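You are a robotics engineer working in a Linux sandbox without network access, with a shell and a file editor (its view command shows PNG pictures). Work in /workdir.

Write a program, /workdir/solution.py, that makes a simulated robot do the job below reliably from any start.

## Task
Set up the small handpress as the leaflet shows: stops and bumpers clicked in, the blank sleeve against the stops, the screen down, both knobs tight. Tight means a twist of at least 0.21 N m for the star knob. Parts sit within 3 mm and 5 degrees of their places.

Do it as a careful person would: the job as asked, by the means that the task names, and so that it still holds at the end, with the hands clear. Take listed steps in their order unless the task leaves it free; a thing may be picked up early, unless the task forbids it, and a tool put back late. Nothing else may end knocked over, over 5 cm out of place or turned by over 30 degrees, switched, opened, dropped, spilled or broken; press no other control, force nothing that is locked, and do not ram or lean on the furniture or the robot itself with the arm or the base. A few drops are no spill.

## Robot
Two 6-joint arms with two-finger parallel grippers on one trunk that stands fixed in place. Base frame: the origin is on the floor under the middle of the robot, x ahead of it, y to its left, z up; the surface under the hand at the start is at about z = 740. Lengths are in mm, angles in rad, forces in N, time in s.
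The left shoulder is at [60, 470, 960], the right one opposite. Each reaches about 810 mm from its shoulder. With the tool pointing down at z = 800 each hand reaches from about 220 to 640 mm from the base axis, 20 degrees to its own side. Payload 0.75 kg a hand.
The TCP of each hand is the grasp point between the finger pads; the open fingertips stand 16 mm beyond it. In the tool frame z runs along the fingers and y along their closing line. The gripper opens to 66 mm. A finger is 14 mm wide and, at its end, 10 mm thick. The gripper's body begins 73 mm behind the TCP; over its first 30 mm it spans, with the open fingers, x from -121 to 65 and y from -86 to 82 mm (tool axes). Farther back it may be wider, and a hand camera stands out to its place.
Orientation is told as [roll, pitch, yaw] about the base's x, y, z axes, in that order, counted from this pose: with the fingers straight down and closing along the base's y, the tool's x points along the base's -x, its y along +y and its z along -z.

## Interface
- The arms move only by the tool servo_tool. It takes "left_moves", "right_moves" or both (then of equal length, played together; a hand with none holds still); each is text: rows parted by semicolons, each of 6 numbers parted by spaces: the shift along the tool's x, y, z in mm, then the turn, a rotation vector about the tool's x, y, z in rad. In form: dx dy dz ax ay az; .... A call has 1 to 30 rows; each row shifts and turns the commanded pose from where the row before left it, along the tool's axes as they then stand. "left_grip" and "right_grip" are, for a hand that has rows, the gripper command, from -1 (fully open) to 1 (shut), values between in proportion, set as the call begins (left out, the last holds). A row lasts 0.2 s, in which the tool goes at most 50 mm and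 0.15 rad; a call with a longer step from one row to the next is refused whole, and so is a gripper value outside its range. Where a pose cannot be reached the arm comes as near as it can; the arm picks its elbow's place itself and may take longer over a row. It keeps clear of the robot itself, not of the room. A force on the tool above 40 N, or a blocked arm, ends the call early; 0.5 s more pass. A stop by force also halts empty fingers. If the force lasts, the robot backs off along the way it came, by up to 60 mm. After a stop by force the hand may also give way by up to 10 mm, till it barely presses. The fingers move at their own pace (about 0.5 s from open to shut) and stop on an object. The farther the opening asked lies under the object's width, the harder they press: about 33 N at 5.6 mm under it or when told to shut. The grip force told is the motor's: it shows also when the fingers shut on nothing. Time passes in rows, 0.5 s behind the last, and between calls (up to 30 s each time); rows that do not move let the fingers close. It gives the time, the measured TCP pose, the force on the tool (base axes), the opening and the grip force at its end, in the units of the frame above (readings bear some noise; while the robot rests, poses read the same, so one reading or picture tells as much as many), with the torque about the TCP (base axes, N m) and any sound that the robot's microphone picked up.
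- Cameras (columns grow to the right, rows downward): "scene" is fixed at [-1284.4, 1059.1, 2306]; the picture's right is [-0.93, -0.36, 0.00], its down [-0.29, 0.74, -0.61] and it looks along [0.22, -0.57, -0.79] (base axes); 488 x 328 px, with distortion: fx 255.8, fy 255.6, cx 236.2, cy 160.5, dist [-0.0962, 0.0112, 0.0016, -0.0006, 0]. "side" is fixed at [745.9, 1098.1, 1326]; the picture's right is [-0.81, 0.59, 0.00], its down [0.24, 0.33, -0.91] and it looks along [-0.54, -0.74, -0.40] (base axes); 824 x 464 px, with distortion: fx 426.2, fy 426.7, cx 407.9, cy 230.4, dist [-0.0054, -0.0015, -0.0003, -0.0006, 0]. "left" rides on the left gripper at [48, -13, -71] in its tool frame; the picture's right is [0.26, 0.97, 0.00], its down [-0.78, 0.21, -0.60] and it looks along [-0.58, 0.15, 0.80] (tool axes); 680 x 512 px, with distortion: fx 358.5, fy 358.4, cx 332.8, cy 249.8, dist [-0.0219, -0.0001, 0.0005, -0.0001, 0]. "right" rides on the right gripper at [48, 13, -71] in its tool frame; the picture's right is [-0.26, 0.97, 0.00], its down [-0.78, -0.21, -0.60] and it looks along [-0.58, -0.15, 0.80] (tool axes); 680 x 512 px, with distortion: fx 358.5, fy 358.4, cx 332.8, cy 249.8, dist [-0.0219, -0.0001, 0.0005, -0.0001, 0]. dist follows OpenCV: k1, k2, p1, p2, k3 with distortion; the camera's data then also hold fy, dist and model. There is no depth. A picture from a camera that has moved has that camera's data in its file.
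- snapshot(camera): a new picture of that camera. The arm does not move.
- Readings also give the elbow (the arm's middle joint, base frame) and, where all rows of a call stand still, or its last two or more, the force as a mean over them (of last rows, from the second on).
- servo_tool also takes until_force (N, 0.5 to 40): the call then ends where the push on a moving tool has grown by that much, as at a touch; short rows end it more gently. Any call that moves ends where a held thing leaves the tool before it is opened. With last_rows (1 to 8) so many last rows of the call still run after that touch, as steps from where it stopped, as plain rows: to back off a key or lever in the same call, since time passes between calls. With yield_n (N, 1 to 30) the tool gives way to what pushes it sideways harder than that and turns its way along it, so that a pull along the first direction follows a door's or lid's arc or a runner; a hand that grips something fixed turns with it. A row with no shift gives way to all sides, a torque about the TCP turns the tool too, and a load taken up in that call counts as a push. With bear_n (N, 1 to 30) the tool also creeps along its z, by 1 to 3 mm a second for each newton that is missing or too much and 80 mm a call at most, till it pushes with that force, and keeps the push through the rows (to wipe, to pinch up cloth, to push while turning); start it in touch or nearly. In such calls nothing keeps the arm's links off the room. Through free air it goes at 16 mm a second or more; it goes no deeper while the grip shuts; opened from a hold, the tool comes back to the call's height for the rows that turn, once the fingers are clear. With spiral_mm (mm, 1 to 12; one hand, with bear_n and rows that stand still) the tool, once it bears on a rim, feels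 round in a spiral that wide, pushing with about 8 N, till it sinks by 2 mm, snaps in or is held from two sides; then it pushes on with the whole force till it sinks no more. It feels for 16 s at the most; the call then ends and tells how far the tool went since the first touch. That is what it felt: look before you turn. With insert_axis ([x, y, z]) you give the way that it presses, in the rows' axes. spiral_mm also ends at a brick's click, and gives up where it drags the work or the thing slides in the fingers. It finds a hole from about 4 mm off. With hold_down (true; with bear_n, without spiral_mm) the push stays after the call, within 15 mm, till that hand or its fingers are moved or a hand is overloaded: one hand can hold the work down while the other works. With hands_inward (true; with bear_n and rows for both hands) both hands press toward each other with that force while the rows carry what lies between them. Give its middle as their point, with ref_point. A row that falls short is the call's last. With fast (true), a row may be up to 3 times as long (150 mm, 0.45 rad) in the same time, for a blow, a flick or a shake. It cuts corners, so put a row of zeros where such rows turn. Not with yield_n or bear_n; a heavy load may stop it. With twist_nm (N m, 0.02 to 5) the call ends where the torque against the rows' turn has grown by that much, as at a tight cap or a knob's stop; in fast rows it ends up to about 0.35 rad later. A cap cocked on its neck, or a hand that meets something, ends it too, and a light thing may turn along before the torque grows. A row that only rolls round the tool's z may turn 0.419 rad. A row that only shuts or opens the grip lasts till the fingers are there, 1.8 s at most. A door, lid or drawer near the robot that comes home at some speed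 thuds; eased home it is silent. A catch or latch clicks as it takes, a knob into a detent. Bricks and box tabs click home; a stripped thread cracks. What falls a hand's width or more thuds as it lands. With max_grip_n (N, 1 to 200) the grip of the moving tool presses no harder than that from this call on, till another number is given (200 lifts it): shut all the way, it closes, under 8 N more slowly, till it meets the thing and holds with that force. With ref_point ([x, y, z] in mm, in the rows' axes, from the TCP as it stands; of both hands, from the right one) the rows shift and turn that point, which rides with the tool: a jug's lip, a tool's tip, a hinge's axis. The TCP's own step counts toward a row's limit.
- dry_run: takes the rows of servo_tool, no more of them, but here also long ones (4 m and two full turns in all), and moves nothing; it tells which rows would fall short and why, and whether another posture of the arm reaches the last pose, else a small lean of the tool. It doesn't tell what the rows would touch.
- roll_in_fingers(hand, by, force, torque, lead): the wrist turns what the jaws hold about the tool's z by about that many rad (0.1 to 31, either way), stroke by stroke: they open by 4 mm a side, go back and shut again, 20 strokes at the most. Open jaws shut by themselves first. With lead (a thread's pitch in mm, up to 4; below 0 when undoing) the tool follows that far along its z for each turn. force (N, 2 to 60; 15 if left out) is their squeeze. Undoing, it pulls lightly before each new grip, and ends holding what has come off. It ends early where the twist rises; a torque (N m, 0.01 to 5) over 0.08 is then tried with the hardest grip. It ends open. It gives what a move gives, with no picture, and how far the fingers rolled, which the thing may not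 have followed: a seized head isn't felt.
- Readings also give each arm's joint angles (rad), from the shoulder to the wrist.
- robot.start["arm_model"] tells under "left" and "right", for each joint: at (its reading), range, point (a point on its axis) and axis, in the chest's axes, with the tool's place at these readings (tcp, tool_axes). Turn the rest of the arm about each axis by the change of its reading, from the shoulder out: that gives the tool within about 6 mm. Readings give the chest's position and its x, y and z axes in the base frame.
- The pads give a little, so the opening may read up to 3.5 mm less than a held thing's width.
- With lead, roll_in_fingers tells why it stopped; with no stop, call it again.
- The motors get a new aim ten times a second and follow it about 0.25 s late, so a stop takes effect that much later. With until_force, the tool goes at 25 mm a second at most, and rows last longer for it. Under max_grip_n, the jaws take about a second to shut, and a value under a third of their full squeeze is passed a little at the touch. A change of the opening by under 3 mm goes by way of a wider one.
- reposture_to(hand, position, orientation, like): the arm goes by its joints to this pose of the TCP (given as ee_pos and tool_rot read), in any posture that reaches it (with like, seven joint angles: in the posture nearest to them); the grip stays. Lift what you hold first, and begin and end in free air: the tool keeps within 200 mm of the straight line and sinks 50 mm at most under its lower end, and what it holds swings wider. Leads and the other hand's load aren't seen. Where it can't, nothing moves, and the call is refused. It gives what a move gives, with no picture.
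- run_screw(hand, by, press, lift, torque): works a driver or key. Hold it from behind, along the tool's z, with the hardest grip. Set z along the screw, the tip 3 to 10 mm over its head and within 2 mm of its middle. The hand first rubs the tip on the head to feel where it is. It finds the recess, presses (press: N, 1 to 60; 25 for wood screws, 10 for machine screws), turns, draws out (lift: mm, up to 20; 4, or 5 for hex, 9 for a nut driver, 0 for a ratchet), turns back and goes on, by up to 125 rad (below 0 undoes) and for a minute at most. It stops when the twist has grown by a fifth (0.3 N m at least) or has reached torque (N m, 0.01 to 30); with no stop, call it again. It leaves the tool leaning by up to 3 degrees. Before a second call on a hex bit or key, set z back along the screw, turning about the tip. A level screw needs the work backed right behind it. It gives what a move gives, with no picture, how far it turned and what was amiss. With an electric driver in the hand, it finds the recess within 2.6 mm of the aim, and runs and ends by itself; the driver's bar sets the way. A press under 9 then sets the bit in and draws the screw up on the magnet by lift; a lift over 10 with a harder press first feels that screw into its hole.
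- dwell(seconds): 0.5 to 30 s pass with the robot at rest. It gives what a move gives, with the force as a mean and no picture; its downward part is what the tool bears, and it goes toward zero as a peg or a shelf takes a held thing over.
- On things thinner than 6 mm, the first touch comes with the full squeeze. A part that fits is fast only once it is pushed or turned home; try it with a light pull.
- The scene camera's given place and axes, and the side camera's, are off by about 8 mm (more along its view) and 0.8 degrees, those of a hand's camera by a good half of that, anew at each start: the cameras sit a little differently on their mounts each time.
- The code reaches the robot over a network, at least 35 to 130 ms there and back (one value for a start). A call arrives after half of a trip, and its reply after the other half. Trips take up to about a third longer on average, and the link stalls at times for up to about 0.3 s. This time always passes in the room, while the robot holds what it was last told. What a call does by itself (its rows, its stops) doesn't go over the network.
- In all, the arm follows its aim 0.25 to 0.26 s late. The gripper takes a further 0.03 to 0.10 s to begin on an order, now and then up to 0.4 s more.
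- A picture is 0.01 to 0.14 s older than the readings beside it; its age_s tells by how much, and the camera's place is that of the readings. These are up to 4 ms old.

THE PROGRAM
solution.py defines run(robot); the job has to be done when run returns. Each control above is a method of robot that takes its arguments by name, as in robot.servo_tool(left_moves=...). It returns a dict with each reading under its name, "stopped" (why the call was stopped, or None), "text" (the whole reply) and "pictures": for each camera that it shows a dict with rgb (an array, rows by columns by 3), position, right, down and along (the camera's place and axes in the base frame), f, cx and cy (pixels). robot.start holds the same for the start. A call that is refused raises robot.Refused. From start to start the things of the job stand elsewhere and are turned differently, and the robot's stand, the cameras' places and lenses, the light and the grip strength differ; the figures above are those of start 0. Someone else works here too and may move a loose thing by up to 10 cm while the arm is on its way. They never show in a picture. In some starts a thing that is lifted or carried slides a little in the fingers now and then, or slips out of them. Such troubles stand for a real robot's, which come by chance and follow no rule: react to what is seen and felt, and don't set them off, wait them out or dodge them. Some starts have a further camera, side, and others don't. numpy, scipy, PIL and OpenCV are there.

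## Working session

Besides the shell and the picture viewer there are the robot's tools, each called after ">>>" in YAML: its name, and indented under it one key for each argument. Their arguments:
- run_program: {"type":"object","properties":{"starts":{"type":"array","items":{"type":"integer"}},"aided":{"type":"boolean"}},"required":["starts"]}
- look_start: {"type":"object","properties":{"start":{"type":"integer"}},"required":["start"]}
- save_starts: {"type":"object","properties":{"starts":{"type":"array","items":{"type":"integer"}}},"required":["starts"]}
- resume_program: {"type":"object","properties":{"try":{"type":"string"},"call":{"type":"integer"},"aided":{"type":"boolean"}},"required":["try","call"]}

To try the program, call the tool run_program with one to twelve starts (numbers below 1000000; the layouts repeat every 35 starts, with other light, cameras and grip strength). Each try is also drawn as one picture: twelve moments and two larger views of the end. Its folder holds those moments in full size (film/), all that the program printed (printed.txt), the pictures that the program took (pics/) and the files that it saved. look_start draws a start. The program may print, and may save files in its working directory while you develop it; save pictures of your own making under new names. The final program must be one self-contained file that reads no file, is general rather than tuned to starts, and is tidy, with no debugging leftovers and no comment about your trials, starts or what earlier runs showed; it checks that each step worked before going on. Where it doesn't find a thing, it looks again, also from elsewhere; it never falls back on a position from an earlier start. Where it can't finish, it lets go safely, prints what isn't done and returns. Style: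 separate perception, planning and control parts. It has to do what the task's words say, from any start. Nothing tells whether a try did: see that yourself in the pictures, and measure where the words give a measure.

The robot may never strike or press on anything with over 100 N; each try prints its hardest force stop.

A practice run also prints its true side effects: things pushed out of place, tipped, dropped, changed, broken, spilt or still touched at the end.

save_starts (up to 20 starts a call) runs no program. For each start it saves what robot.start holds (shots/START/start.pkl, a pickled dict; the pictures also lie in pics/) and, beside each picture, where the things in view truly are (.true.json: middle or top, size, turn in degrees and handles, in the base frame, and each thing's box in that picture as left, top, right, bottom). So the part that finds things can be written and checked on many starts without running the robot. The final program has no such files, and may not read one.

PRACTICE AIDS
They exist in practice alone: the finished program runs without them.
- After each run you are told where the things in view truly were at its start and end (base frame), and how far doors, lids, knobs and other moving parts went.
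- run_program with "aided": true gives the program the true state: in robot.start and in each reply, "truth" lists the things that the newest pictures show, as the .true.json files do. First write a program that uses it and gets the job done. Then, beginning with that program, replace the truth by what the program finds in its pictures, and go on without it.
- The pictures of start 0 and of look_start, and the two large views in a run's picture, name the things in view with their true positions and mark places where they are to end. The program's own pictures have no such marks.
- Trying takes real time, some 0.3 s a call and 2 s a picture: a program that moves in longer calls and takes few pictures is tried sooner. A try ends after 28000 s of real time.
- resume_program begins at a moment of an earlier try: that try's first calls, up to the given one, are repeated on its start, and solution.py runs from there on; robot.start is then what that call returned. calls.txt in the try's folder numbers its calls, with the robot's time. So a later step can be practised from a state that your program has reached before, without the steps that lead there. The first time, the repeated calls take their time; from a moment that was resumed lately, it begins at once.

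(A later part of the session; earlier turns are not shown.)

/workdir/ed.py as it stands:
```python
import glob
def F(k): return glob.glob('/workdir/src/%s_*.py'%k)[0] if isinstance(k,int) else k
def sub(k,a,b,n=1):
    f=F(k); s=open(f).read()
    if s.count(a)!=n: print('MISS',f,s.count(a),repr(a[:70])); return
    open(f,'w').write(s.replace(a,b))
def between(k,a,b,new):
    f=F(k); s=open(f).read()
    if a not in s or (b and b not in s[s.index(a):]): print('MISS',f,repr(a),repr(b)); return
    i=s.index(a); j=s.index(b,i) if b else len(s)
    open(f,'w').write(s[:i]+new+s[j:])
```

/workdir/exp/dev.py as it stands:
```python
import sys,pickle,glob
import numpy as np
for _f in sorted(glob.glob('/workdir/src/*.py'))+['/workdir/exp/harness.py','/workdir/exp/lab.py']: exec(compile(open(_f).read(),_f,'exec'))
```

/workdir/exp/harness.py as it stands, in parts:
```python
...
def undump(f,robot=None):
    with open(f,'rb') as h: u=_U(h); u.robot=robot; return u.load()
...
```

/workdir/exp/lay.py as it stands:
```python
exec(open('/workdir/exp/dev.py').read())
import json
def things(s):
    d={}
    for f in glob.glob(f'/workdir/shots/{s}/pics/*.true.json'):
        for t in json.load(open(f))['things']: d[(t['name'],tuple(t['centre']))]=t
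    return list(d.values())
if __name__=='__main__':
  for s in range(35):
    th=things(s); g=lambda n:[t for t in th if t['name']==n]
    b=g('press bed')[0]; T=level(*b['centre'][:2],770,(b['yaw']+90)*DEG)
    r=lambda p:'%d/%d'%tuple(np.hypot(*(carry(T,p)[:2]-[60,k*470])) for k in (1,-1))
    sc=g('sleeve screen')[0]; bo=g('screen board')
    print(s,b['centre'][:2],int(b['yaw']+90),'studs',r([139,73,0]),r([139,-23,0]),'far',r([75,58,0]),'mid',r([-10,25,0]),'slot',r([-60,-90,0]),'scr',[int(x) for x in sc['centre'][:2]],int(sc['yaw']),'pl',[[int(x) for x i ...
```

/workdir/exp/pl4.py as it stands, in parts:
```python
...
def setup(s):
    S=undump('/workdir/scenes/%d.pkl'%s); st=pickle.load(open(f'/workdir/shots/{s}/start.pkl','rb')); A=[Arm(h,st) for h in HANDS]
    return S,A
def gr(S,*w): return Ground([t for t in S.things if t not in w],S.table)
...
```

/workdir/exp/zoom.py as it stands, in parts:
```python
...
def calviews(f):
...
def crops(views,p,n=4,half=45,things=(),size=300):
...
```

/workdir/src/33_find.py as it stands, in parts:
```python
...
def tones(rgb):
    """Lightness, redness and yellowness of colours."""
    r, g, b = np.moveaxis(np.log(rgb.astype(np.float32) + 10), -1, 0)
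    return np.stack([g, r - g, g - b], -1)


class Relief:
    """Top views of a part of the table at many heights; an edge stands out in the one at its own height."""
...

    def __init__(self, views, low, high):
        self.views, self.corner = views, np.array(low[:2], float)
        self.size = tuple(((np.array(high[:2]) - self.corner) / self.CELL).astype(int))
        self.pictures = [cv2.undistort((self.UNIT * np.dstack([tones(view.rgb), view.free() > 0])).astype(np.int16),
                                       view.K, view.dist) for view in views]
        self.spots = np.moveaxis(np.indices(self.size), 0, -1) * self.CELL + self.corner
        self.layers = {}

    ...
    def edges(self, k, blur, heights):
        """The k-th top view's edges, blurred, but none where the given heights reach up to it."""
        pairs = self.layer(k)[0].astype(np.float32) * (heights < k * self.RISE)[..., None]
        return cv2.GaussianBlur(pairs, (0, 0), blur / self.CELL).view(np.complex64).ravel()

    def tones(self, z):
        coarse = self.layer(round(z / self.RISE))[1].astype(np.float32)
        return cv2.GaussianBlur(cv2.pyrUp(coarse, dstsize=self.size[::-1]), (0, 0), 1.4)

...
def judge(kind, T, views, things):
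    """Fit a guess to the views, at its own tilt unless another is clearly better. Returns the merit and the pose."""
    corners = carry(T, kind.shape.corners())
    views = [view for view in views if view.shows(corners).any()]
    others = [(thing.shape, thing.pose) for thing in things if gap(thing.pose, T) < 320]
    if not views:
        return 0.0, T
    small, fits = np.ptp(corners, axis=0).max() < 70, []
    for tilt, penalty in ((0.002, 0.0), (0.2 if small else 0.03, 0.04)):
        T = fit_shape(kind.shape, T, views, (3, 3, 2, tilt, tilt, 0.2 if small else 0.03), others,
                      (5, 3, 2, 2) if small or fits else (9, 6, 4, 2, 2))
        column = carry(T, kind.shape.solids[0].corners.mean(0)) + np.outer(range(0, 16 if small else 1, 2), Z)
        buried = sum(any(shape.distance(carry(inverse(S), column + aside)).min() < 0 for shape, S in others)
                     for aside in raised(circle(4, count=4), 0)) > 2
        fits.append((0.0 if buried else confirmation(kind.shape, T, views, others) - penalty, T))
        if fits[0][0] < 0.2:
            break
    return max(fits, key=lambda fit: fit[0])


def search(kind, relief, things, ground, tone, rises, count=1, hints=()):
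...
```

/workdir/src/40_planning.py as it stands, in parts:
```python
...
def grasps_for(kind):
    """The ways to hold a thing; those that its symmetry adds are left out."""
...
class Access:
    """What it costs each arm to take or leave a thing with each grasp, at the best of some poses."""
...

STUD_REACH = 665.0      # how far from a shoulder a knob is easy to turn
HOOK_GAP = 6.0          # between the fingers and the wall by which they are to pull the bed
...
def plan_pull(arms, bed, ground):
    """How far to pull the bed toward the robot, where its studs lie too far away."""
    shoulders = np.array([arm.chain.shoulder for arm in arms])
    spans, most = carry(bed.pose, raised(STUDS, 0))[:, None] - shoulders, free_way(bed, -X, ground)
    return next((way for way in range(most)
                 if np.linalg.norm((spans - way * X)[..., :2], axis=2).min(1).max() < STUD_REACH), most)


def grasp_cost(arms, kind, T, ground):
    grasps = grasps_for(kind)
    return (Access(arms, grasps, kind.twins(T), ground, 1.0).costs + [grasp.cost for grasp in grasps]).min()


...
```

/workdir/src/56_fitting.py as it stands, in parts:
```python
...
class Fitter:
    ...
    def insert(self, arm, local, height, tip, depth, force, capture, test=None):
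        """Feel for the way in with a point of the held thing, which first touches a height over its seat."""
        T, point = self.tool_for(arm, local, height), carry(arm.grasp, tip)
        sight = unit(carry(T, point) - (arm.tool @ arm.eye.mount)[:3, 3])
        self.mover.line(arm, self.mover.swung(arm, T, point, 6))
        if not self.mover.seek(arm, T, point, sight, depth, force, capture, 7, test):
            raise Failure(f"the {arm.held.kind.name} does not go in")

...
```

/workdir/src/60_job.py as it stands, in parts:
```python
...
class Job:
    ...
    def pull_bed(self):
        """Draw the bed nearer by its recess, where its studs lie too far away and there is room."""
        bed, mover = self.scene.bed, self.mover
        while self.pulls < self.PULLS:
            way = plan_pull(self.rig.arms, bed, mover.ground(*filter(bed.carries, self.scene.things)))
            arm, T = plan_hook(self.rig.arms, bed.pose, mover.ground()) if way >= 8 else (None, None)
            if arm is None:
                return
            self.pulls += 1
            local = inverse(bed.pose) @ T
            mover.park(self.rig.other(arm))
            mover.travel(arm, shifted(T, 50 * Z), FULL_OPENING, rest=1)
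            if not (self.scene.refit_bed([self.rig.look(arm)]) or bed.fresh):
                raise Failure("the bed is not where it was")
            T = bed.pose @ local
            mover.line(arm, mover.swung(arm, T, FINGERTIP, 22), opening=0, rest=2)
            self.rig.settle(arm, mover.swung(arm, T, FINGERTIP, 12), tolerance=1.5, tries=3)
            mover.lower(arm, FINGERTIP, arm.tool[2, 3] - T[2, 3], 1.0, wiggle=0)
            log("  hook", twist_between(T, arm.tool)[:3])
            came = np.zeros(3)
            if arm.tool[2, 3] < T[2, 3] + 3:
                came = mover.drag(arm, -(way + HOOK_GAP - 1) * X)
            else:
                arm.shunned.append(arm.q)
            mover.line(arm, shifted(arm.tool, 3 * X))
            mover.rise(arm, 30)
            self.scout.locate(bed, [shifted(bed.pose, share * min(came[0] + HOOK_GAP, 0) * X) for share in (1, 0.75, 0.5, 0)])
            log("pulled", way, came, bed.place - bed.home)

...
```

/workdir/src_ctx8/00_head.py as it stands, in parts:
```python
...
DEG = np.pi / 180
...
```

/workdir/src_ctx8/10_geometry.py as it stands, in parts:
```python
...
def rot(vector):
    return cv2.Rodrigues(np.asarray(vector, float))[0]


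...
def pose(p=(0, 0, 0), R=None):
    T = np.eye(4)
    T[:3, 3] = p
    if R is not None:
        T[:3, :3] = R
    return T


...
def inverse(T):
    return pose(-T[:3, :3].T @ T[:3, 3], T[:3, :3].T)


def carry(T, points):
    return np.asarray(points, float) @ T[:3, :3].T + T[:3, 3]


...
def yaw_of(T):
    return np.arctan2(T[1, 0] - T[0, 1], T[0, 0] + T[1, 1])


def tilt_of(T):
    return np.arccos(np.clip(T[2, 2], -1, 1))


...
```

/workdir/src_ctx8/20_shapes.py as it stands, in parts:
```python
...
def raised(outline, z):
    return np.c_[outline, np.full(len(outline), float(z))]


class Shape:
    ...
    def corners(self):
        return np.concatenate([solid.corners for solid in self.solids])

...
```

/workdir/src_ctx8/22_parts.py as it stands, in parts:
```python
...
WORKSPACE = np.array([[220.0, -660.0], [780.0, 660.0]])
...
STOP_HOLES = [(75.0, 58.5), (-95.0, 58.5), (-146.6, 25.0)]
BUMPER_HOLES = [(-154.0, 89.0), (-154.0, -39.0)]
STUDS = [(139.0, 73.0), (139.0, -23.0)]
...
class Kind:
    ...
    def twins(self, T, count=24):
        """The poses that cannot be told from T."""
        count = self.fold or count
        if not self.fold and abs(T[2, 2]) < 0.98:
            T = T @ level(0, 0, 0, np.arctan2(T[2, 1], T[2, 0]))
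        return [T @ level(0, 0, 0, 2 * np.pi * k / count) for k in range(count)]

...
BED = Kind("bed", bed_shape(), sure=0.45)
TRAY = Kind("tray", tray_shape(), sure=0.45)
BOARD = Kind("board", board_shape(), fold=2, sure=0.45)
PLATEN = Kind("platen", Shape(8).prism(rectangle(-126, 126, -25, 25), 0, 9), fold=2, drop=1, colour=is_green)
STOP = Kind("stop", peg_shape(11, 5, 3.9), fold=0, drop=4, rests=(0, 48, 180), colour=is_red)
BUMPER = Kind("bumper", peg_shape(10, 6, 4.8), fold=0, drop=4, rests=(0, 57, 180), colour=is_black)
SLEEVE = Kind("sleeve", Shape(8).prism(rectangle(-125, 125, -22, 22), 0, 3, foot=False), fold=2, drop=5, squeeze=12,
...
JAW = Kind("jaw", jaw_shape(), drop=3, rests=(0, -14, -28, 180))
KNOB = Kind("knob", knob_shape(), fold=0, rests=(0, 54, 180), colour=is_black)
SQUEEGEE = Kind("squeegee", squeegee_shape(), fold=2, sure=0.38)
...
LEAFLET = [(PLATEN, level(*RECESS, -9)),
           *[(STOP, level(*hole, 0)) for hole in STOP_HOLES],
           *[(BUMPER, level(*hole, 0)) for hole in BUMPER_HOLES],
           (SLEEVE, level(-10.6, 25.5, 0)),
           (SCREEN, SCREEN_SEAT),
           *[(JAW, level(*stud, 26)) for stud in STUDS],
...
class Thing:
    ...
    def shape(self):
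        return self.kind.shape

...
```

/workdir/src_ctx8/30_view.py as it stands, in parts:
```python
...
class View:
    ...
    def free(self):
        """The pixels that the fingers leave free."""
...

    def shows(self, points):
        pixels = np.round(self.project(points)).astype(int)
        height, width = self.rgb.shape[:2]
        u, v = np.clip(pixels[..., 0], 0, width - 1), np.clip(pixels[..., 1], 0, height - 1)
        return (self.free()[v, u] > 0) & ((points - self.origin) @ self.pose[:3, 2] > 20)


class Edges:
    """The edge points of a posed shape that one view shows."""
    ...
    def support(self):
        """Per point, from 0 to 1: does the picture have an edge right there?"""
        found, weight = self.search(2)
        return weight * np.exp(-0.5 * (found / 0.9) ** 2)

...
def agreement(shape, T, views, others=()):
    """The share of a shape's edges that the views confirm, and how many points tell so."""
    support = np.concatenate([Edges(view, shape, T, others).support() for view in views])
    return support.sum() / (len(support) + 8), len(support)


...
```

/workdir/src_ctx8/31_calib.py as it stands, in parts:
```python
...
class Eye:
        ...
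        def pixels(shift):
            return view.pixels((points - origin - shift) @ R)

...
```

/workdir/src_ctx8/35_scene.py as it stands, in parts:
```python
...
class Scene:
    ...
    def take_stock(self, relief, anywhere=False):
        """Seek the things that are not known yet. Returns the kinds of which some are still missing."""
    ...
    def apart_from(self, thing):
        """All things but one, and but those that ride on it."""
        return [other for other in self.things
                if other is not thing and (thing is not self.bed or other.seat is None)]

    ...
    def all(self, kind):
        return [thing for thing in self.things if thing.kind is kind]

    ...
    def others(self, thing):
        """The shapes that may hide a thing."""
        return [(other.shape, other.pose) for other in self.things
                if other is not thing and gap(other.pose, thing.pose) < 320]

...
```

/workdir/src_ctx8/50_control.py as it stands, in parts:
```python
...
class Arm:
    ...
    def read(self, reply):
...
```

```bash
cd /workdir; export OMP_NUM_THREADS=1 OPENBLAS_NUM_THREADS=1; cat > /tmp/z3.py <<'EOF'
exec(open('/workdir/exp/zoom.py').read())
exec(open('/workdir/exp/lay.py').read().split('\n',1)[1].split('if __name')[0])
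log=lambda *a:None
for f in sys.argv[1:]:
    n=int(f.split('start')[1]); V=calviews(f); S=undump('/workdir/scenes/%d.pkl'%n); tr=[t for t in things(n) if t['name'] in('register stop','screen bumper')]
    for t in S.all(STOP)+S.all(BUMPER):
        if abs(t.pose[2,2])<.95: continue
        h=t.shape.corners()[:,2].max(); T2=t.pose@pose(h*Z,rot(X*np.pi)); out=''
        for T in (t.pose,T2):
            m,T=judge(t.kind,T,V,S.apart_from(t)); vs=[v for v in V if v.shows(carry(T,t.shape.corners())).any()]
            E=[Edges(v,t.shape,T,S.others(t)) for v in vs]; sup=np.concatenate([e.support() for e in E]); z=np.concatenate([t.shape.edges[e.index,0,2] for e in E])
            out+=' | t%3.0f z%.0f m%.2f n%4d sum%4.0f stem %.2f'%(tilt_of(T)/DEG,T[2,3],m,len(sup),sup.sum(),sup[z<-.5].sum()/(1+(z<-.5).sum()))
        c=min(tr,key=lambda x:np.linalg.norm(np.array(x['centre'])-t.place)); print(n,t.kind.name[:2],'true t%3d'%c.get('tilt',0),out,flush=True)
EOF
python3 /tmp/z3.py 052_start25 052_start27 052_start30 051_start18 052_start22
```

```text
25 st true t  0  | t  0 z747 m0.76 n 173 sum 137 stem 0.00 | t180 z752 m0.40 n 255 sum 104 stem 0.02
25 st true t  0  | t  0 z755 m0.70 n 171 sum 125 stem 0.60 | t180 z760 m0.42 n 237 sum 104 stem 0.07
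25 st true t  0  | t  4 z755 m0.68 n 157 sum 112 stem 0.50 | t176 z760 m0.42 n 211 sum  93 stem 0.12
25 bu true t180  | t  0 z749 m0.77 n 246 sum 196 stem 0.00 | t180 z754 m0.74 n 349 sum 263 stem 0.57
25 bu true t  0  | t  0 z762 m0.69 n 184 sum 132 stem 0.00 | t180 z768 m0.50 n 255 sum 132 stem 0.20
27 st true t180  | t  0 z739 m0.76 n 207 sum 164 stem 0.00 | t173 z744 m0.68 n 294 sum 217 stem 0.59
27 st true t  0  | t  0 z747 m0.74 n 232 sum 177 stem 0.00 | t180 z752 m0.43 n 378 sum 166 stem 0.11
27 bu true t  0  | t  0 z748 m0.83 n 170 sum 147 stem 0.00 | t180 z753 m0.51 n 242 sum 126 stem 0.16
27 bu true t  0  | t  0 z748 m0.81 n 167 sum 142 stem 0.38 | t180 z753 m0.50 n 241 sum 126 stem 0.13
30 st true t180  | t  0 z740 m0.82 n 201 sum 172 stem 0.00 | t180 z744 m0.77 n 289 sum 229 stem 0.68
30 st true t  0  | t  3 z761 m0.72 n 161 sum 128 stem 0.00 | t180 z766 m0.42 n 253 sum 109 stem 0.00
30 st true t  0  | t  0 z747 m0.67 n 234 sum 162 stem 0.41 | t180 z752 m0.42 n 326 sum 139 stem 0.06
30 bu true t  0  | t  0 z749 m0.85 n 169 sum 151 stem 0.00 | t180 z754 m0.52 n 239 sum 130 stem 0.14
30 bu true t  0  | t  0 z763 m0.74 n 171 sum 133 stem 0.00 | t180 z768 m0.53 n 248 sum 136 stem 0.28
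18 st true t180  | t  7 z748 m0.82 n 207 sum 175 stem 0.00 | t173 z754 m0.70 n 296 sum 214 stem 0.60
18 st true t  0  | t  4 z761 m0.73 n 228 sum 172 stem 0.00 | t176 z766 m0.41 n 362 sum 151 stem 0.00
18 st true t  0  | t  0 z756 m0.62 n 253 sum 161 stem 0.40 | t180 z760 m0.41 n 362 sum 150 stem 0.07
18 bu true t  0  | t  0 z749 m0.82 n 204 sum 175 stem 0.36 | t180 z754 m0.53 n 281 sum 155 stem 0.17
18 bu true t  0  | t  0 z748 m0.72 n 337 sum 249 stem 0.60 | t180 z754 m0.50 n 400 sum 203 stem 0.21
22 st true t  0  | t  0 z748 m0.71 n 188 sum 140 stem 0.00 | t180 z753 m0.40 n 257 sum 106 stem 0.04
22 st true t  0  | t  0 z747 m0.66 n 237 sum 162 stem 0.48 | t180 z753 m0.39 n 357 sum 141 stem 0.08
22 st true t  0  | t  0 z747 m0.66 n 131 sum  91 stem 0.71 | t180 z752 m0.45 n 178 sum  84 stem 0.14
22 bu true t  0  | t  0 z748 m0.79 n 169 sum 139 stem 0.75 | t180 z755 m0.55 n 241 sum 138 stem 0.25
```

```bash
cd /workdir; export OMP_NUM_THREADS=1 OPENBLAS_NUM_THREADS=1; tail -n +13 v/f5a.txt; tail -n +11 v/f5b.txt; cat > /tmp/z2.py <<'EOF'
exec(open('/workdir/exp/zoom.py').read())
exec(open('/workdir/exp/lay.py').read().split('\n',1)[1].split('if __name')[0])
rows=[]; j=[t for t in things(33) if t['name']=='clamp jaw']; print(j)
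for f,p in (('051_start2',(565,473,757)),('051_start11',(538,354,756)),('051_start11',(402,368,758)),('052_start33',j[0]['centre']),('052_start33',j[1]['centre'])):
    rows.append(crops(calviews(f),np.array(p,float),5,55,size=200))
cv2.imwrite('v/a.png',np.vstack(rows))
EOF
python3 /tmp/z2.py
```

```text
20 [] | be 77 13 sc 86 pl 71 33 sl 83 21 sq 64 21 tr 72 bo 80 kn 88 85 30 ja 72 71 49 st 67 66 65 22 bu 81 74 31 71s 352MB
21 [] stop!([ 486. -165.  739.] d4 t0/180) | be 84 sc 94 pl 75 32 sl 67 30 sq 60 20 tr 65 bo 86 32 kn 76 74 26 ja 65 60 49 st 75 72 68 32 bu 82 65 38 93s 352MB
33   search jaw 0.57 [ 302. -215.  746.] t14 y7 0.50 [ 740. -195.  754.] t0 y-176 0.00 [ 365. -463.  759.] t180 y31
34 [] | be 84 sc 91 pl 77 36 sl 78 28 sq 62 19 tr 70 47 bo 82 24 kn 86 82 26 ja 74 72 61 st 73 64 63 13 bu 78 76 43 71s 354MB
[{'name': 'clamp jaw', 'centre': [635.0, -367.0, 748.0], 'size': [42.0, 36.0, 16.0], 'yaw': 91.0, 'tilt': 28, 'foot_top_z': [733.0, 764.0]}, {'name': 'clamp jaw', 'centre': [300.0, -215.0, 747.0], 'size': [42.0, 36.0, 16.0], 'yaw': -85.0, 'tilt': 16, 'foot_top_z': [732.0, 762.0]}]
  search bed 0.86 [477. -47. 772.] t0 y1 0.13 [498. 303. 769.] t0 y163
cal 761 0.17 [475.79 -48.46 769.89] 0.6019655224262058
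```

View /workdir/v/a.png

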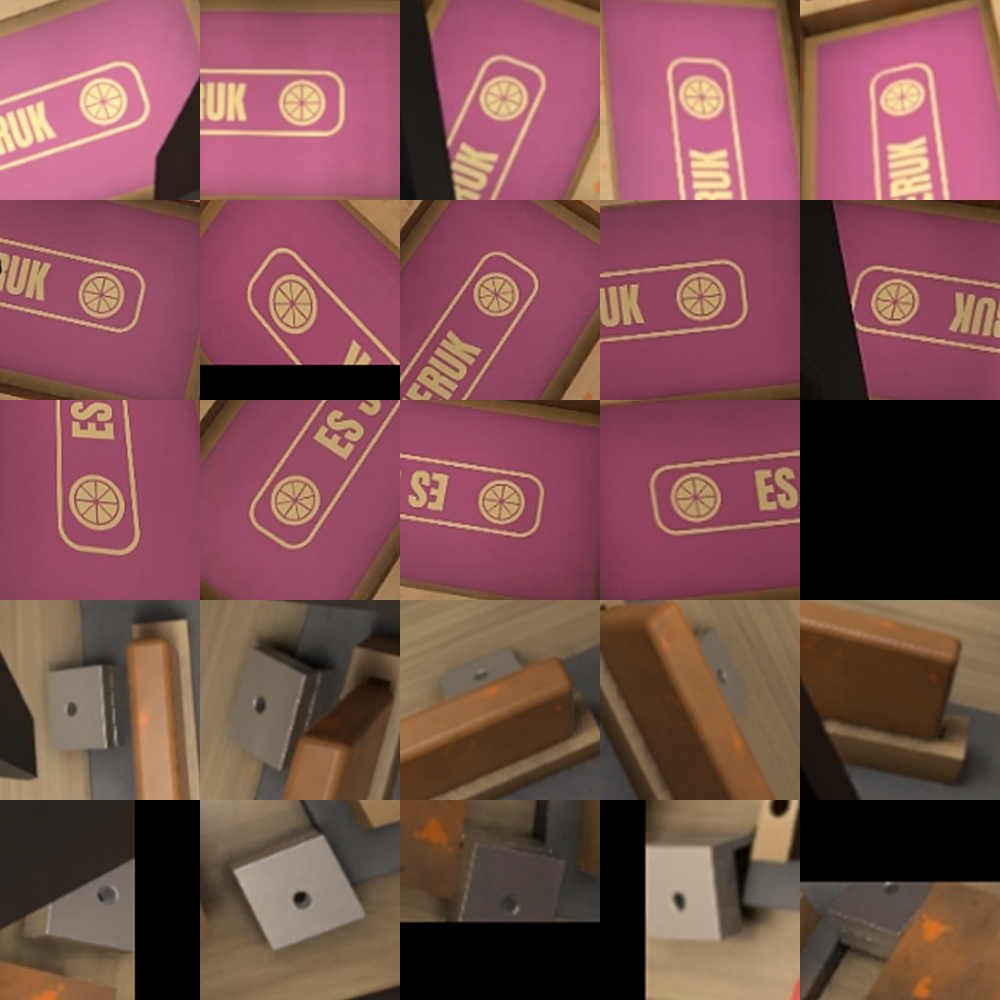

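```bash
cd /workdir; export OMP_NUM_THREADS=1 OPENBLAS_NUM_THREADS=1; cp -r src src_ctx9; cat > /tmp/e1.py <<'EOF'
import sys; sys.path.insert(0,'/workdir')
from ed import *
sub('33','''    def __init__(self, views, low, high):
        self.views, self.corner''','''    def __init__(self, views, low, high, screens=()):
        """Screens are tall things that are left out of the pictures, since they may hide others."""
        self.views, self.corner''')
sub('33','''np.dstack([tones(view.rgb), view.free() > 0])).astype(np.int16),
                                       view.K, view.dist) for view in views]''','''np.dstack([tones(view.rgb), view.beside(screens) > 0]))
                                       .astype(np.int16), view.K, view.dist) for view in views]''')
sub('33','screens=()','tall=()'); sub('33','Screens are tall things that are left out','The tall things are left out'); sub('33','beside(screens)','beside(tall)')
sub('30','''    def shows(self, points):''','''    def beside(self, things):
        """The pixels that the fingers and some things leave free."""
        mask = self.free().copy()
        for thing in things:
            corners = carry(inverse(self.pose) @ thing.pose, thing.shape.corners())
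            if corners[:, 2].min() > 20:
                cv2.fillConvexPoly(mask, cv2.convexHull(self.pixels(corners).astype(np.int32)), 0)
        return mask

    def shows(self, points):''')
sub('33','''np.outer(range(0, 16 if small else 1, 2), Z)''','''np.outer(np.arange(0, 15 if small else 0.5, 0.9), Z)''')
sub('33','''            break
    return max(fits, key=lambda fit: fit[0])
''','''            break
    merit, T = max(fits, key=lambda fit: fit[0])
    if kind in (STOP, BUMPER) and merit > 0.4 and T[2, 2] > 0.95:
        # The head looks the same either way up, so the pose that explains more edges wins.
        flipped = judge(kind, T @ pose(kind.shape.corners()[:, 2].max() * Z, rot(X * np.pi)), views, things)
        return max((merit, T), flipped, key=lambda fit: agreement(kind.shape, fit[1], views, others)[1] * fit[0] ** 1.5)
    return merit, T
''')
sub('22','rests=(0, 48, 180)','rests=(0, 48, 90, 180)'); sub('22','rests=(0, 57, 180)','rests=(0, 57, 90, 180)'); sub('22','rests=(0, 54, 180)','rests=(0, 54, 90, 180)')
EOF
python3 /tmp/e1.py; cat > /tmp/z4.py <<'EOF'
exec(open('/workdir/exp/zoom.py').read())
for f in sys.argv[1:]:
    n=int(f.split('start')[1]); V=calviews(f); S=undump('/workdir/scenes/%d.pkl'%n); t0=time.time()
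    S.things[:]=[t for t in S.things if t.kind is not JAW]
    print(n); S.take_stock(Relief(V,*WORKSPACE,S.all(SQUEEGEE))); print(time.time()-t0)
EOF
python3 /tmp/z4.py 051_start2 051_start11 052_start33 & python3 exp/pl4.py 0 1 2 3 4 5 6 7 8 9 10 11 12 > v/p1.txt 2>&1; wait; cat v/p1.txt
```

```text
2
0: pull27 pl1 st2 st1 st2 bu1 bu1 sl2 sc0 ja3s ja6s kn3s kn2/60 sq1 4s
1: pull41 pl2 st1 st4h st4h bu1 bu1 sl1 sc1 ja4s jaw![[ 545. -369.  750.] t12] push[ 0. 28.] jaw![[ 545. -344.  750.] t12] push[ 0. 28.] jaw![[ 545. -319.  750.] t12] NOPUSH kn3/60 kn2/60 sq1 10s
2: pull41 pl1 st1 st1 st4 bu2 bu3 sl4s sc0 ja5s ? kn4s kn4/60 sq1 4s
3: pull41 pl2 st1 st1 st4h bu1 bu1 sl1 sc1 ja6s ja13s kn3/60 kn1/60 sq1 5s
4: pull41 pl4 st1 st1 st1 bu1 bu2 sl1 sc1 ja3 ja7s kn2/60 kn1/60 sq0 4s
5: pull41 pl2 st2 st1 st1 bu1 bu1 sl2 sc0 ja3s ja5s kn4s kn2/60 sq1 5s
6: pull41 pl2 st2 st1 st3 bu1 bu1 sl2 sc0 ja4s ja5s kn4s kn2/60 sq1 5s
7: pull41 pl2 st2 st1 st7 bu1 bu1 sl1 sc1 ja5s jaw![[ 673. -339.  746.] t12] tray[-41.   0.] ja5s kn3/60 kn2/60 sq0 5s
8: pull41 pl3 st2 st1 st4 bu1 bu4 sl1 sc1 ja6s ja4s kn5/37 kn2/60 sq1 5s
9: pull41 pl2 st3 st1 st1 bu1 bu1 sl2 sc1 ja4s ja16s kn4s kn3/60 sq1 5s
10: pull41 pl1 st2 st2 st4h bu1 bu1 sl4s sc1 ja3s ja5s kn3s kn3/60 sq1 5s
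11: pull41 pl2 st2 st1 st1 bu1 bu1 sl2 sc0 ja9s ? kn4s kn2/60 sq1 4s
12: platen![[522. 174. 757.] t0] tray[-41.   0.] platen![[522. 174. 757.] t0] push[24. 14.] platen![[543. 186. 757.] t0] push[28.  0.] GIVEUP st1 st2 st5 bu3 bumper![[ 521. -284.  762.] t0] NOPUSH sl2 sc6 ja10s ja15s kn1/60 kn1/60 squeegee![[ 622. -382.  752.] t3] NOPUSH 6sTraceback (most recent call last):
  File "/tmp/e1.py", line 3, in <module>
    sub('33','''    def __init__(self, views, low, high):
    ~~~^^^^^^^^^^^^^^^^^^^^^^^^^^^^^^^^^^^^^^^^^^^^^^^^^^
            self.views, self.corner''','''    def __init__(self, views, low, high, screens=()):
            ^^^^^^^^^^^^^^^^^^^^^^^^^^^^^^^^^^^^^^^^^^^^^^^^^^^^^^^^^^^^^^^^^^^^^^^^^^^^^^^^^^^
            """Screens are tall things that are left out of the pictures, since they may hide others."""
            ^^^^^^^^^^^^^^^^^^^^^^^^^^^^^^^^^^^^^^^^^^^^^^^^^^^^^^^^^^^^^^^^^^^^^^^^^^^^^^^^^^^^^^^^^^^^
            self.views, self.corner''')
            ^^^^^^^^^^^^^^^^^^^^^^^^^^^
  File "/workdir/ed.py", line 4, in sub
    f=F(k); s=open(f).read()
              ~~~~^^^
FileNotFoundError: [Errno 2] No such file or directory: '33'
Traceback (most recent call last):
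  File "/tmp/z4.py", line 5, in <module>
    print(n); S.take_stock(Relief(V,*WORKSPACE,S.all(SQUEEGEE))); print(time.time()-t0)
                           ~~~~~~^^^^^^^^^^^^^^^^^^^^^^^^^^^^^^
TypeError: Relief.__init__() takes 4 positional arguments but 5 were given
```

```bash
cd /workdir; export OMP_NUM_THREADS=1 OPENBLAS_NUM_THREADS=1; cat ed.py; sed -i "s/sub('\([0-9][0-9]\)',/sub(\1,/g" /tmp/e1.py; python3 /tmp/e1.py; python3 /tmp/z4.py 051_start2 051_start11 052_start33 & python3 exp/pl4.py $(seq 13 34) > v/p1.txt 2>&1; wait; cat v/p1.txt
```

```text
import glob
def F(k): return glob.glob('/workdir/src/%s_*.py'%k)[0] if isinstance(k,int) else k
def sub(k,a,b,n=1):
    f=F(k); s=open(f).read()
    if s.count(a)!=n: print('MISS',f,s.count(a),repr(a[:70])); return
    open(f,'w').write(s.replace(a,b))
def between(k,a,b,new):
    f=F(k); s=open(f).read()
    if a not in s or (b and b not in s[s.index(a):]): print('MISS',f,repr(a),repr(b)); return
    i=s.index(a); j=s.index(b,i) if b else len(s)
    open(f,'w').write(s[:i]+new+s[j:])
2
  search jaw 0.69 [ 471. -191.  749.] t14 y83 0.66 [ 693. -190.  745.] t25 y132 0.28 [ 390. -320.  765.] t180 y-97
17.510560512542725
11
  search jaw 0.72 [ 621. -403.  747.] t0 y9 0.42 [ 283. -367.  746.] t14 y28 0.20 [ 344. -426.  765.] t180 y-51
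18.254344701766968
33
  search jaw 0.64 [ 645. -363.  746.] t26 y-178 0.51 [ 301. -215.  746.] t11 y7 0.50 [ 740. -195.  754.] t0 y-176
18.849924087524414
13: pull41 pl2 st2 st1 st4h bu1 bu1 sl2 sc0 ja4s ja9s kn4s kn2/60 sq1 5s
14: pull41 pl2 st2 st1 st1 bu1 bu1 sl2 sc0 ja4s ja4s kn4s kn2/60 sq1 4s
15: pull41 pl2 st2 st1 st1 bu2 bumper![[ 568. -271.  756.] t57] push[-53.   0.] bu1 sl1 sc1 ja13s jaw![[ 702. -385.  747.] t0] tray[-41.   0.] ja5s kn5s kn2/60 sq1 6s
16: pull41 pl2 st2 st1 st2 bu1 bu1 sl2 sc1 ja4s jaw![[ 679. -311.  744.] t14] tray[-41.   0.] ja5s kn4s kn2/60 sq1 5s
17: pull41 pl4 st1 st1 st1 bu1 bu1 sl1 sc1 ja3 ja4s kn2/60 kn1/60 sq0 4s
18: platen![[571. 231. 757.] t0] tray[-41.   0.] platen![[571. 231. 757.] t0] push[28.  0.] platen![[596. 231. 757.] t0] push[28.  0.] GIVEUP st1 st3 stop![[ 451. -242.  749.] t7] NOPUSH bu5 bumper![[ 673. -160.  748.] t0] push[28.  0.] bumper![[ 698. -160.  748.] t0] NOPUSH sl4 screen![[560. 370. 757.] t0] push[ -0. -28.] screen![[560. 345. 757.] t0] push[ -0. -28.] screen![[560. 320. 757.] t0] push[ -0. -28.] GIVEUP ja1 ja1 kn1/60 kn1/60 squeegee![[ 643. -293.  751.] t3] NOPUSH 10s
19: pull41 pl1 st1 st1 st1 bu1 bu1 sl4s sc0 ja4s ja8s kn3s kn3/60 sq1 4s
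20: pull41 pl2 st2 st1 st1 bu1 bu2 sl2 sc1 ja4s jaw![[ 668. -324.  742.] t14] tray[-41.   0.] ja7s kn4s kn2/60 sq0 5s
21: pull17 pl2 st2 pull24 st1 st1 bu1 bu1 sl3 sc1 ja5s ja7s kn4s kn3/60 sq1 5s
22: pull41 pl2 st1 st1 st1 bu1 bu7 sl1 sc1 ja4s ja12s kn3/60 kn2/60 sq1 4s
23: pl1 st1 st2 st2 bu2 bu1 sl4s sc0 ja3s jaw![[ 679. -200.  744.] t14] tray[-41.   0.] ja6s kn2/60 kn4s sq1 6s
24: pull41 pl3 st2 st1 st2 bu1 bu2 sl1 sc1 ja7s ja3 kn5s kn2/60 sq1 4s
25: pull41 pl2 st2 st1 st1 bu1 bu2 sl2 sc0 ja4s jaw![[ 667. -301.  743.] t14] tray[-41.   0.] ja4s kn4s kn2/60 sq0 5s
26: pull41 pl2 st2 st1 st1 bu1 bu5 sl2 sc0 ja4s ja7s kn4s kn2/60 sq0 4s
27: pull41 pl2 st2 st3 st6s bu1 bu1 sl2 sc0 ja4s jaw![[ 622. -306.  746.] t4] tray[-41.   0.] ja6s kn4s kn2/60 sq0 6s
28: pull41 pl2 st2 st1 st1 bu2 bu4h sl2 sc0 ja4s ja3 kn4s kn2/60 sq1 4s
29: pull41 pl1 st1 st1 st1 bu1 bu1 sl4s sc0 ja4s ja6s kn3s kn3/60 sq1 4s
30: pull41 pl1 st3 st2 st1 bu1 bu1 sl4s sc0 ja3s ja5s kn3s kn3/60 sq1 4s
31: pull41 pl1 st2 st1 st4h bu2 bu2 sl4s sc0 ja4s jaw![[ 651. -264.  747.] t0] tray[-41.   0.] ja9s kn3s kn3/60 sq1 6s
32: pull41 pl4 st1 st2 st3 bu1 bu1 sl1 sc1 ja4s ja5 kn2/60 kn1/60 sq1 4s
33: pull41 pl2 st1 st1 st1 bu2 bu5 sl1 sc1 ja5s ? kn3/60 kn2/60 sq1 3s
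34: pull41 pl2 st2 st1 st1 bu1 bu1 sl2 sc0 jaw![[ 535. -277.  750.] t14] push[ 14. -24.] jaw![[ 547. -299.  750.] t14] push[ -0. -53.] ja12s jaw![[ 659. -347.  742.] t14] tray[-41.   0.] ja4s kn4s kn2/60 sq0 7s
```

```bash
cd /workdir; export OMP_NUM_THREADS=1 OPENBLAS_NUM_THREADS=1; cat > exp/pl5.py <<'EOF'
import sys; A_=sys.argv[1:]; sys.argv=sys.argv[:1]
exec(open('/workdir/exp/pl4.py').read())
ims=[]
for s in map(int,A_):
    S,A=setup(s); g=gr(S); h=g.maps[0].reshape(g.SIZE)[100:680,150:1450]
    im=cv2.applyColorMap(np.clip((h-738)*6,0,255).astype(np.uint8),cv2.COLORMAP_TURBO)[::-1,::-1].copy(); cv2.putText(im,str(s),(10,40),0,1.2,(255,255,255),2); ims.append(im)
    print(s,'bed',S.bed.place,yaw_of(S.bed.pose)/DEG,A[0].chain.shoulder,A[1].chain.shoulder)
    print('  take',*['%s %.1f'%(t.kind.name[:3],grasp_cost(A,t.kind,t.pose,gr(S,t))) for t in S.things if t.kind not in(BED,TRAY,BOARD)])
    print('  seat',*['%s %.1f'%(k.name[:3],Access(A,grasps_for(k),k.twins(S.bed.pose@T),gr(S),k.drop).costs.min()) for k,T in LEAFLET])
cv2.imwrite('v/a.png',np.vstack(ims))
EOF
python3 exp/pl5.py 12 18
```

```text
12 bed [525.9  -33.73 769.62] -174.5718897752925 [ 60.1 470.  960. ] [  60.1 -470.   960. ]
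  take scr 0.2 pla 0.2 sle 0.2 squ 0.9 kno 0.2 kno 0.2 jaw 11.6 jaw 1.3 sto 0.2 sto 0.2 sto 0.2 bum 0.2 bum 0.9
  seat pla 1.0 sto 0.2 sto 0.5 sto 1.6 bum 0.7 bum inf sle 0.4 scr 0.2 jaw 0.1 jaw 0.2 kno 0.1 kno 0.2 squ 0.3
18 bed [539.86   4.82 769.26] 179.68940374791026 [ 60.  470.  960.1] [  60.  -470.   960.1]
  take scr 0.2 pla 0.2 sle 0.2 squ inf kno 0.2 kno 0.2 jaw 0.3 jaw 0.5 sto inf sto 0.6 sto 0.2 bum 0.4 bum 1.7
  seat pla 1.3 sto 0.2 sto 0.6 sto inf bum 1.1 bum inf sle 0.6 scr 0.3 jaw 0.2 jaw 0.2 kno 0.2 kno 0.2 squ 0.3
```

View /workdir/v/a.png

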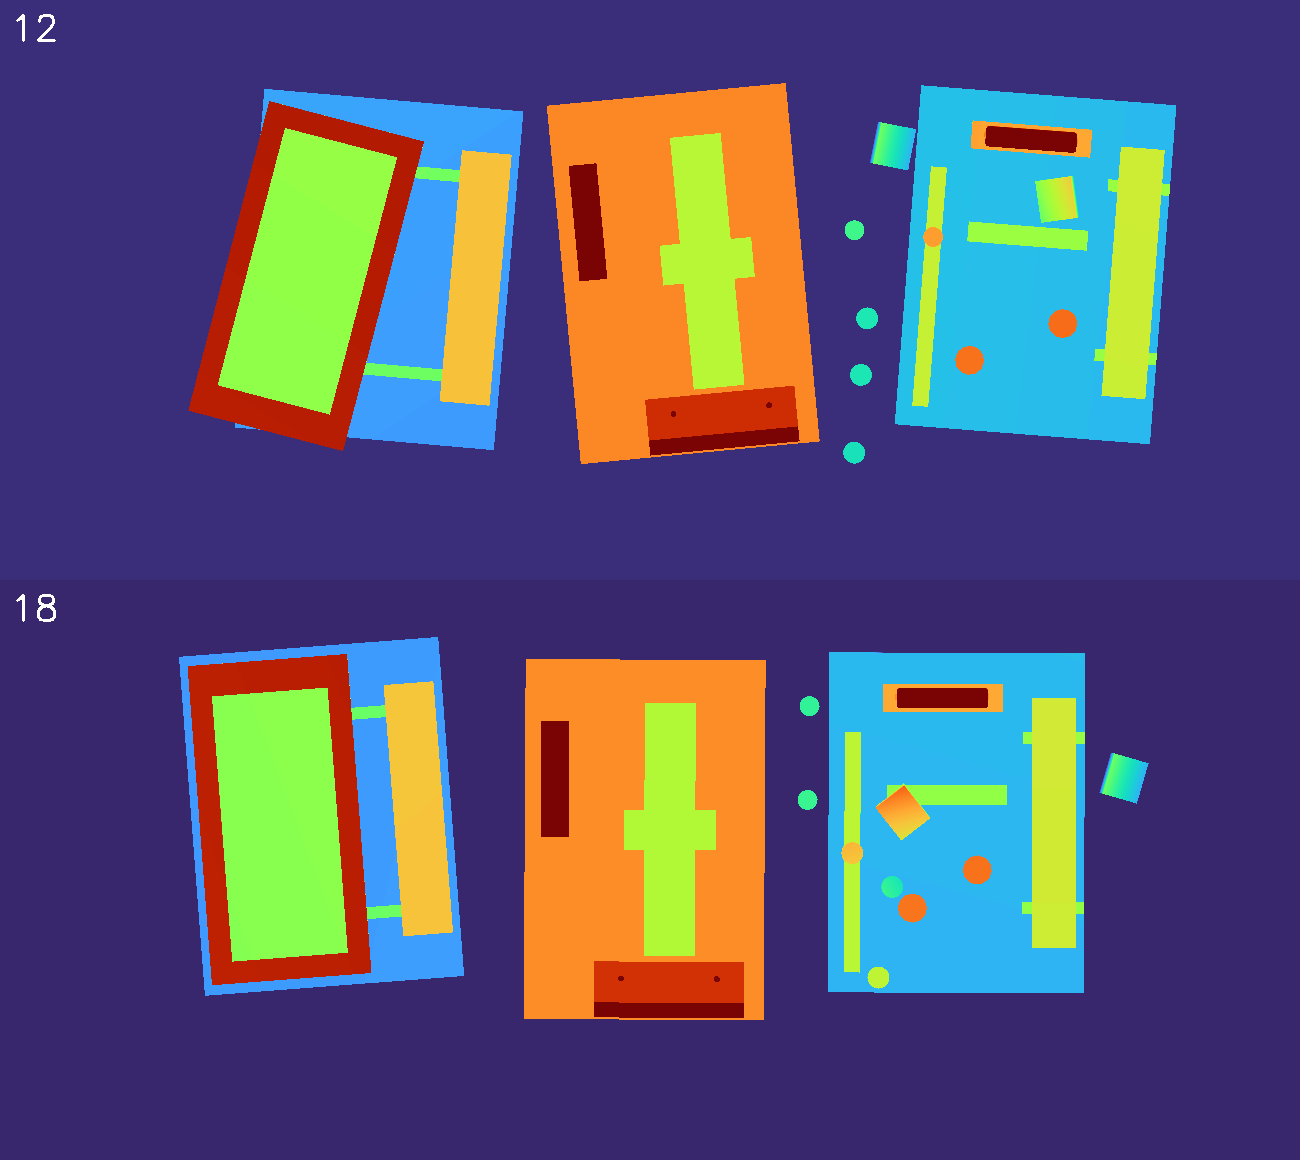

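```bash
cd /workdir; export OMP_NUM_THREADS=1 OPENBLAS_NUM_THREADS=1; python3 - <<'EOF'
from ed import *
sub(40,'''STUD_REACH = 665.0      # how far from a shoulder a knob is easy to turn''','''EASY_REACH = 665.0      # how far from a shoulder a part is easy to fit''')
sub(40,'where its studs lie too far away."""','where its studs or holes lie too far away."""')
sub(40,'raised(STUDS, 0))[:, None]','raised(STUDS + STOP_HOLES + BUMPER_HOLES, 0))[:, None]')
sub(40,'< STUD_REACH','< EASY_REACH')
sub(60,'where its studs lie too far away and there is room','where it lies too far away and there is room')
EOF
python3 exp/pl4.py 12 18 23 1 34 15; python3 exp/pl5.py 23 1
```

```text
12: pull41 platen![[522. 174. 757.] t0] tray[-41.   0.] platen![[522. 174. 757.] t0] push[24. 14.] platen![[543. 186. 757.] t0] push[28.  0.] GIVEUP st1 st1 st3 bu2 bu6s sl1 sc3 ja10s ja14s kn1/60 kn1/60 sq3 8s
18: pull41 pl3 st1 st2 stop![[ 492. -242.  748.] t7] NOPUSH bu2 bu7s sl2 sc3 ja1 ja1 kn1/60 kn1/60 squeegee![[ 684. -293.  752.] t3] tray[-41.   0.] squeegee![[ 643. -293.  751.] t3] NOPUSH 6s
23: pl1 st1 st2 st2 bu2 bu1 sl4s sc0 ja3s jaw![[ 679. -200.  744.] t14] tray[-41.   0.] ja6s kn2/60 kn4s sq1 5s
1: pull41 pl2 st1 st4h st4h bu1 bu1 sl1 sc1 ja4s jaw![[ 545. -369.  750.] t12] push[ 0. 28.] jaw![[ 545. -344.  750.] t12] push[ 0. 28.] jaw![[ 545. -319.  750.] t12] NOPUSH kn3/60 kn2/60 sq1 11s
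34: pull41 pl2 st2 st1 st1 bu1 bu1 sl2 sc0 jaw![[ 535. -277.  750.] t14] push[ 14. -24.] jaw![[ 547. -299.  750.] t14] push[ -0. -53.] ja12s jaw![[ 659. -347.  742.] t14] tray[-41.   0.] ja4s kn4s kn2/60 sq0 9s
15: pull41 pl2 st2 st1 st1 bu2 bumper![[ 568. -271.  756.] t57] push[-53.   0.] bu1 sl1 sc1 ja13s jaw![[ 702. -385.  747.] t0] tray[-41.   0.] ja5s kn5s kn2/60 sq1 7s
23 bed [467.47 104.73 769.68] 0.2702567083578778 [ 59.8 470.1 959.9] [  59.8 -469.9  959.9]
  take scr 0.2 pla 0.2 sle 0.2 squ 0.5 kno 0.2 kno 0.2 jaw 0.2 jaw inf sto 0.2 sto 0.6 sto 0.7 bum 0.3 bum 0.5
  seat pla 0.8 sto 0.2 sto 0.2 sto 0.2 bum 0.2 bum 0.2 sle 0.2 scr 0.2 jaw 0.2 jaw 0.4 kno 0.2 kno 0.3 squ 0.2
1 bed [473.44 -48.33 768.9 ] 0.5724062114475599 [ 59.9 470.  959.8] [  59.9 -470.   959.8]
  take scr 0.2 pla 0.2 sle 0.2 squ 0.3 kno 0.2 kno 0.2 jaw inf jaw 0.2 sto 0.2 sto 0.2 sto 0.2 bum 0.2 bum 0.3
  seat pla 1.0 sto 0.4 sto 0.2 sto 0.2 bum 0.2 bum 0.2 sle 0.4 scr 0.2 jaw 0.5 jaw 0.4 kno 0.5 kno 0.4 squ 0.1
```

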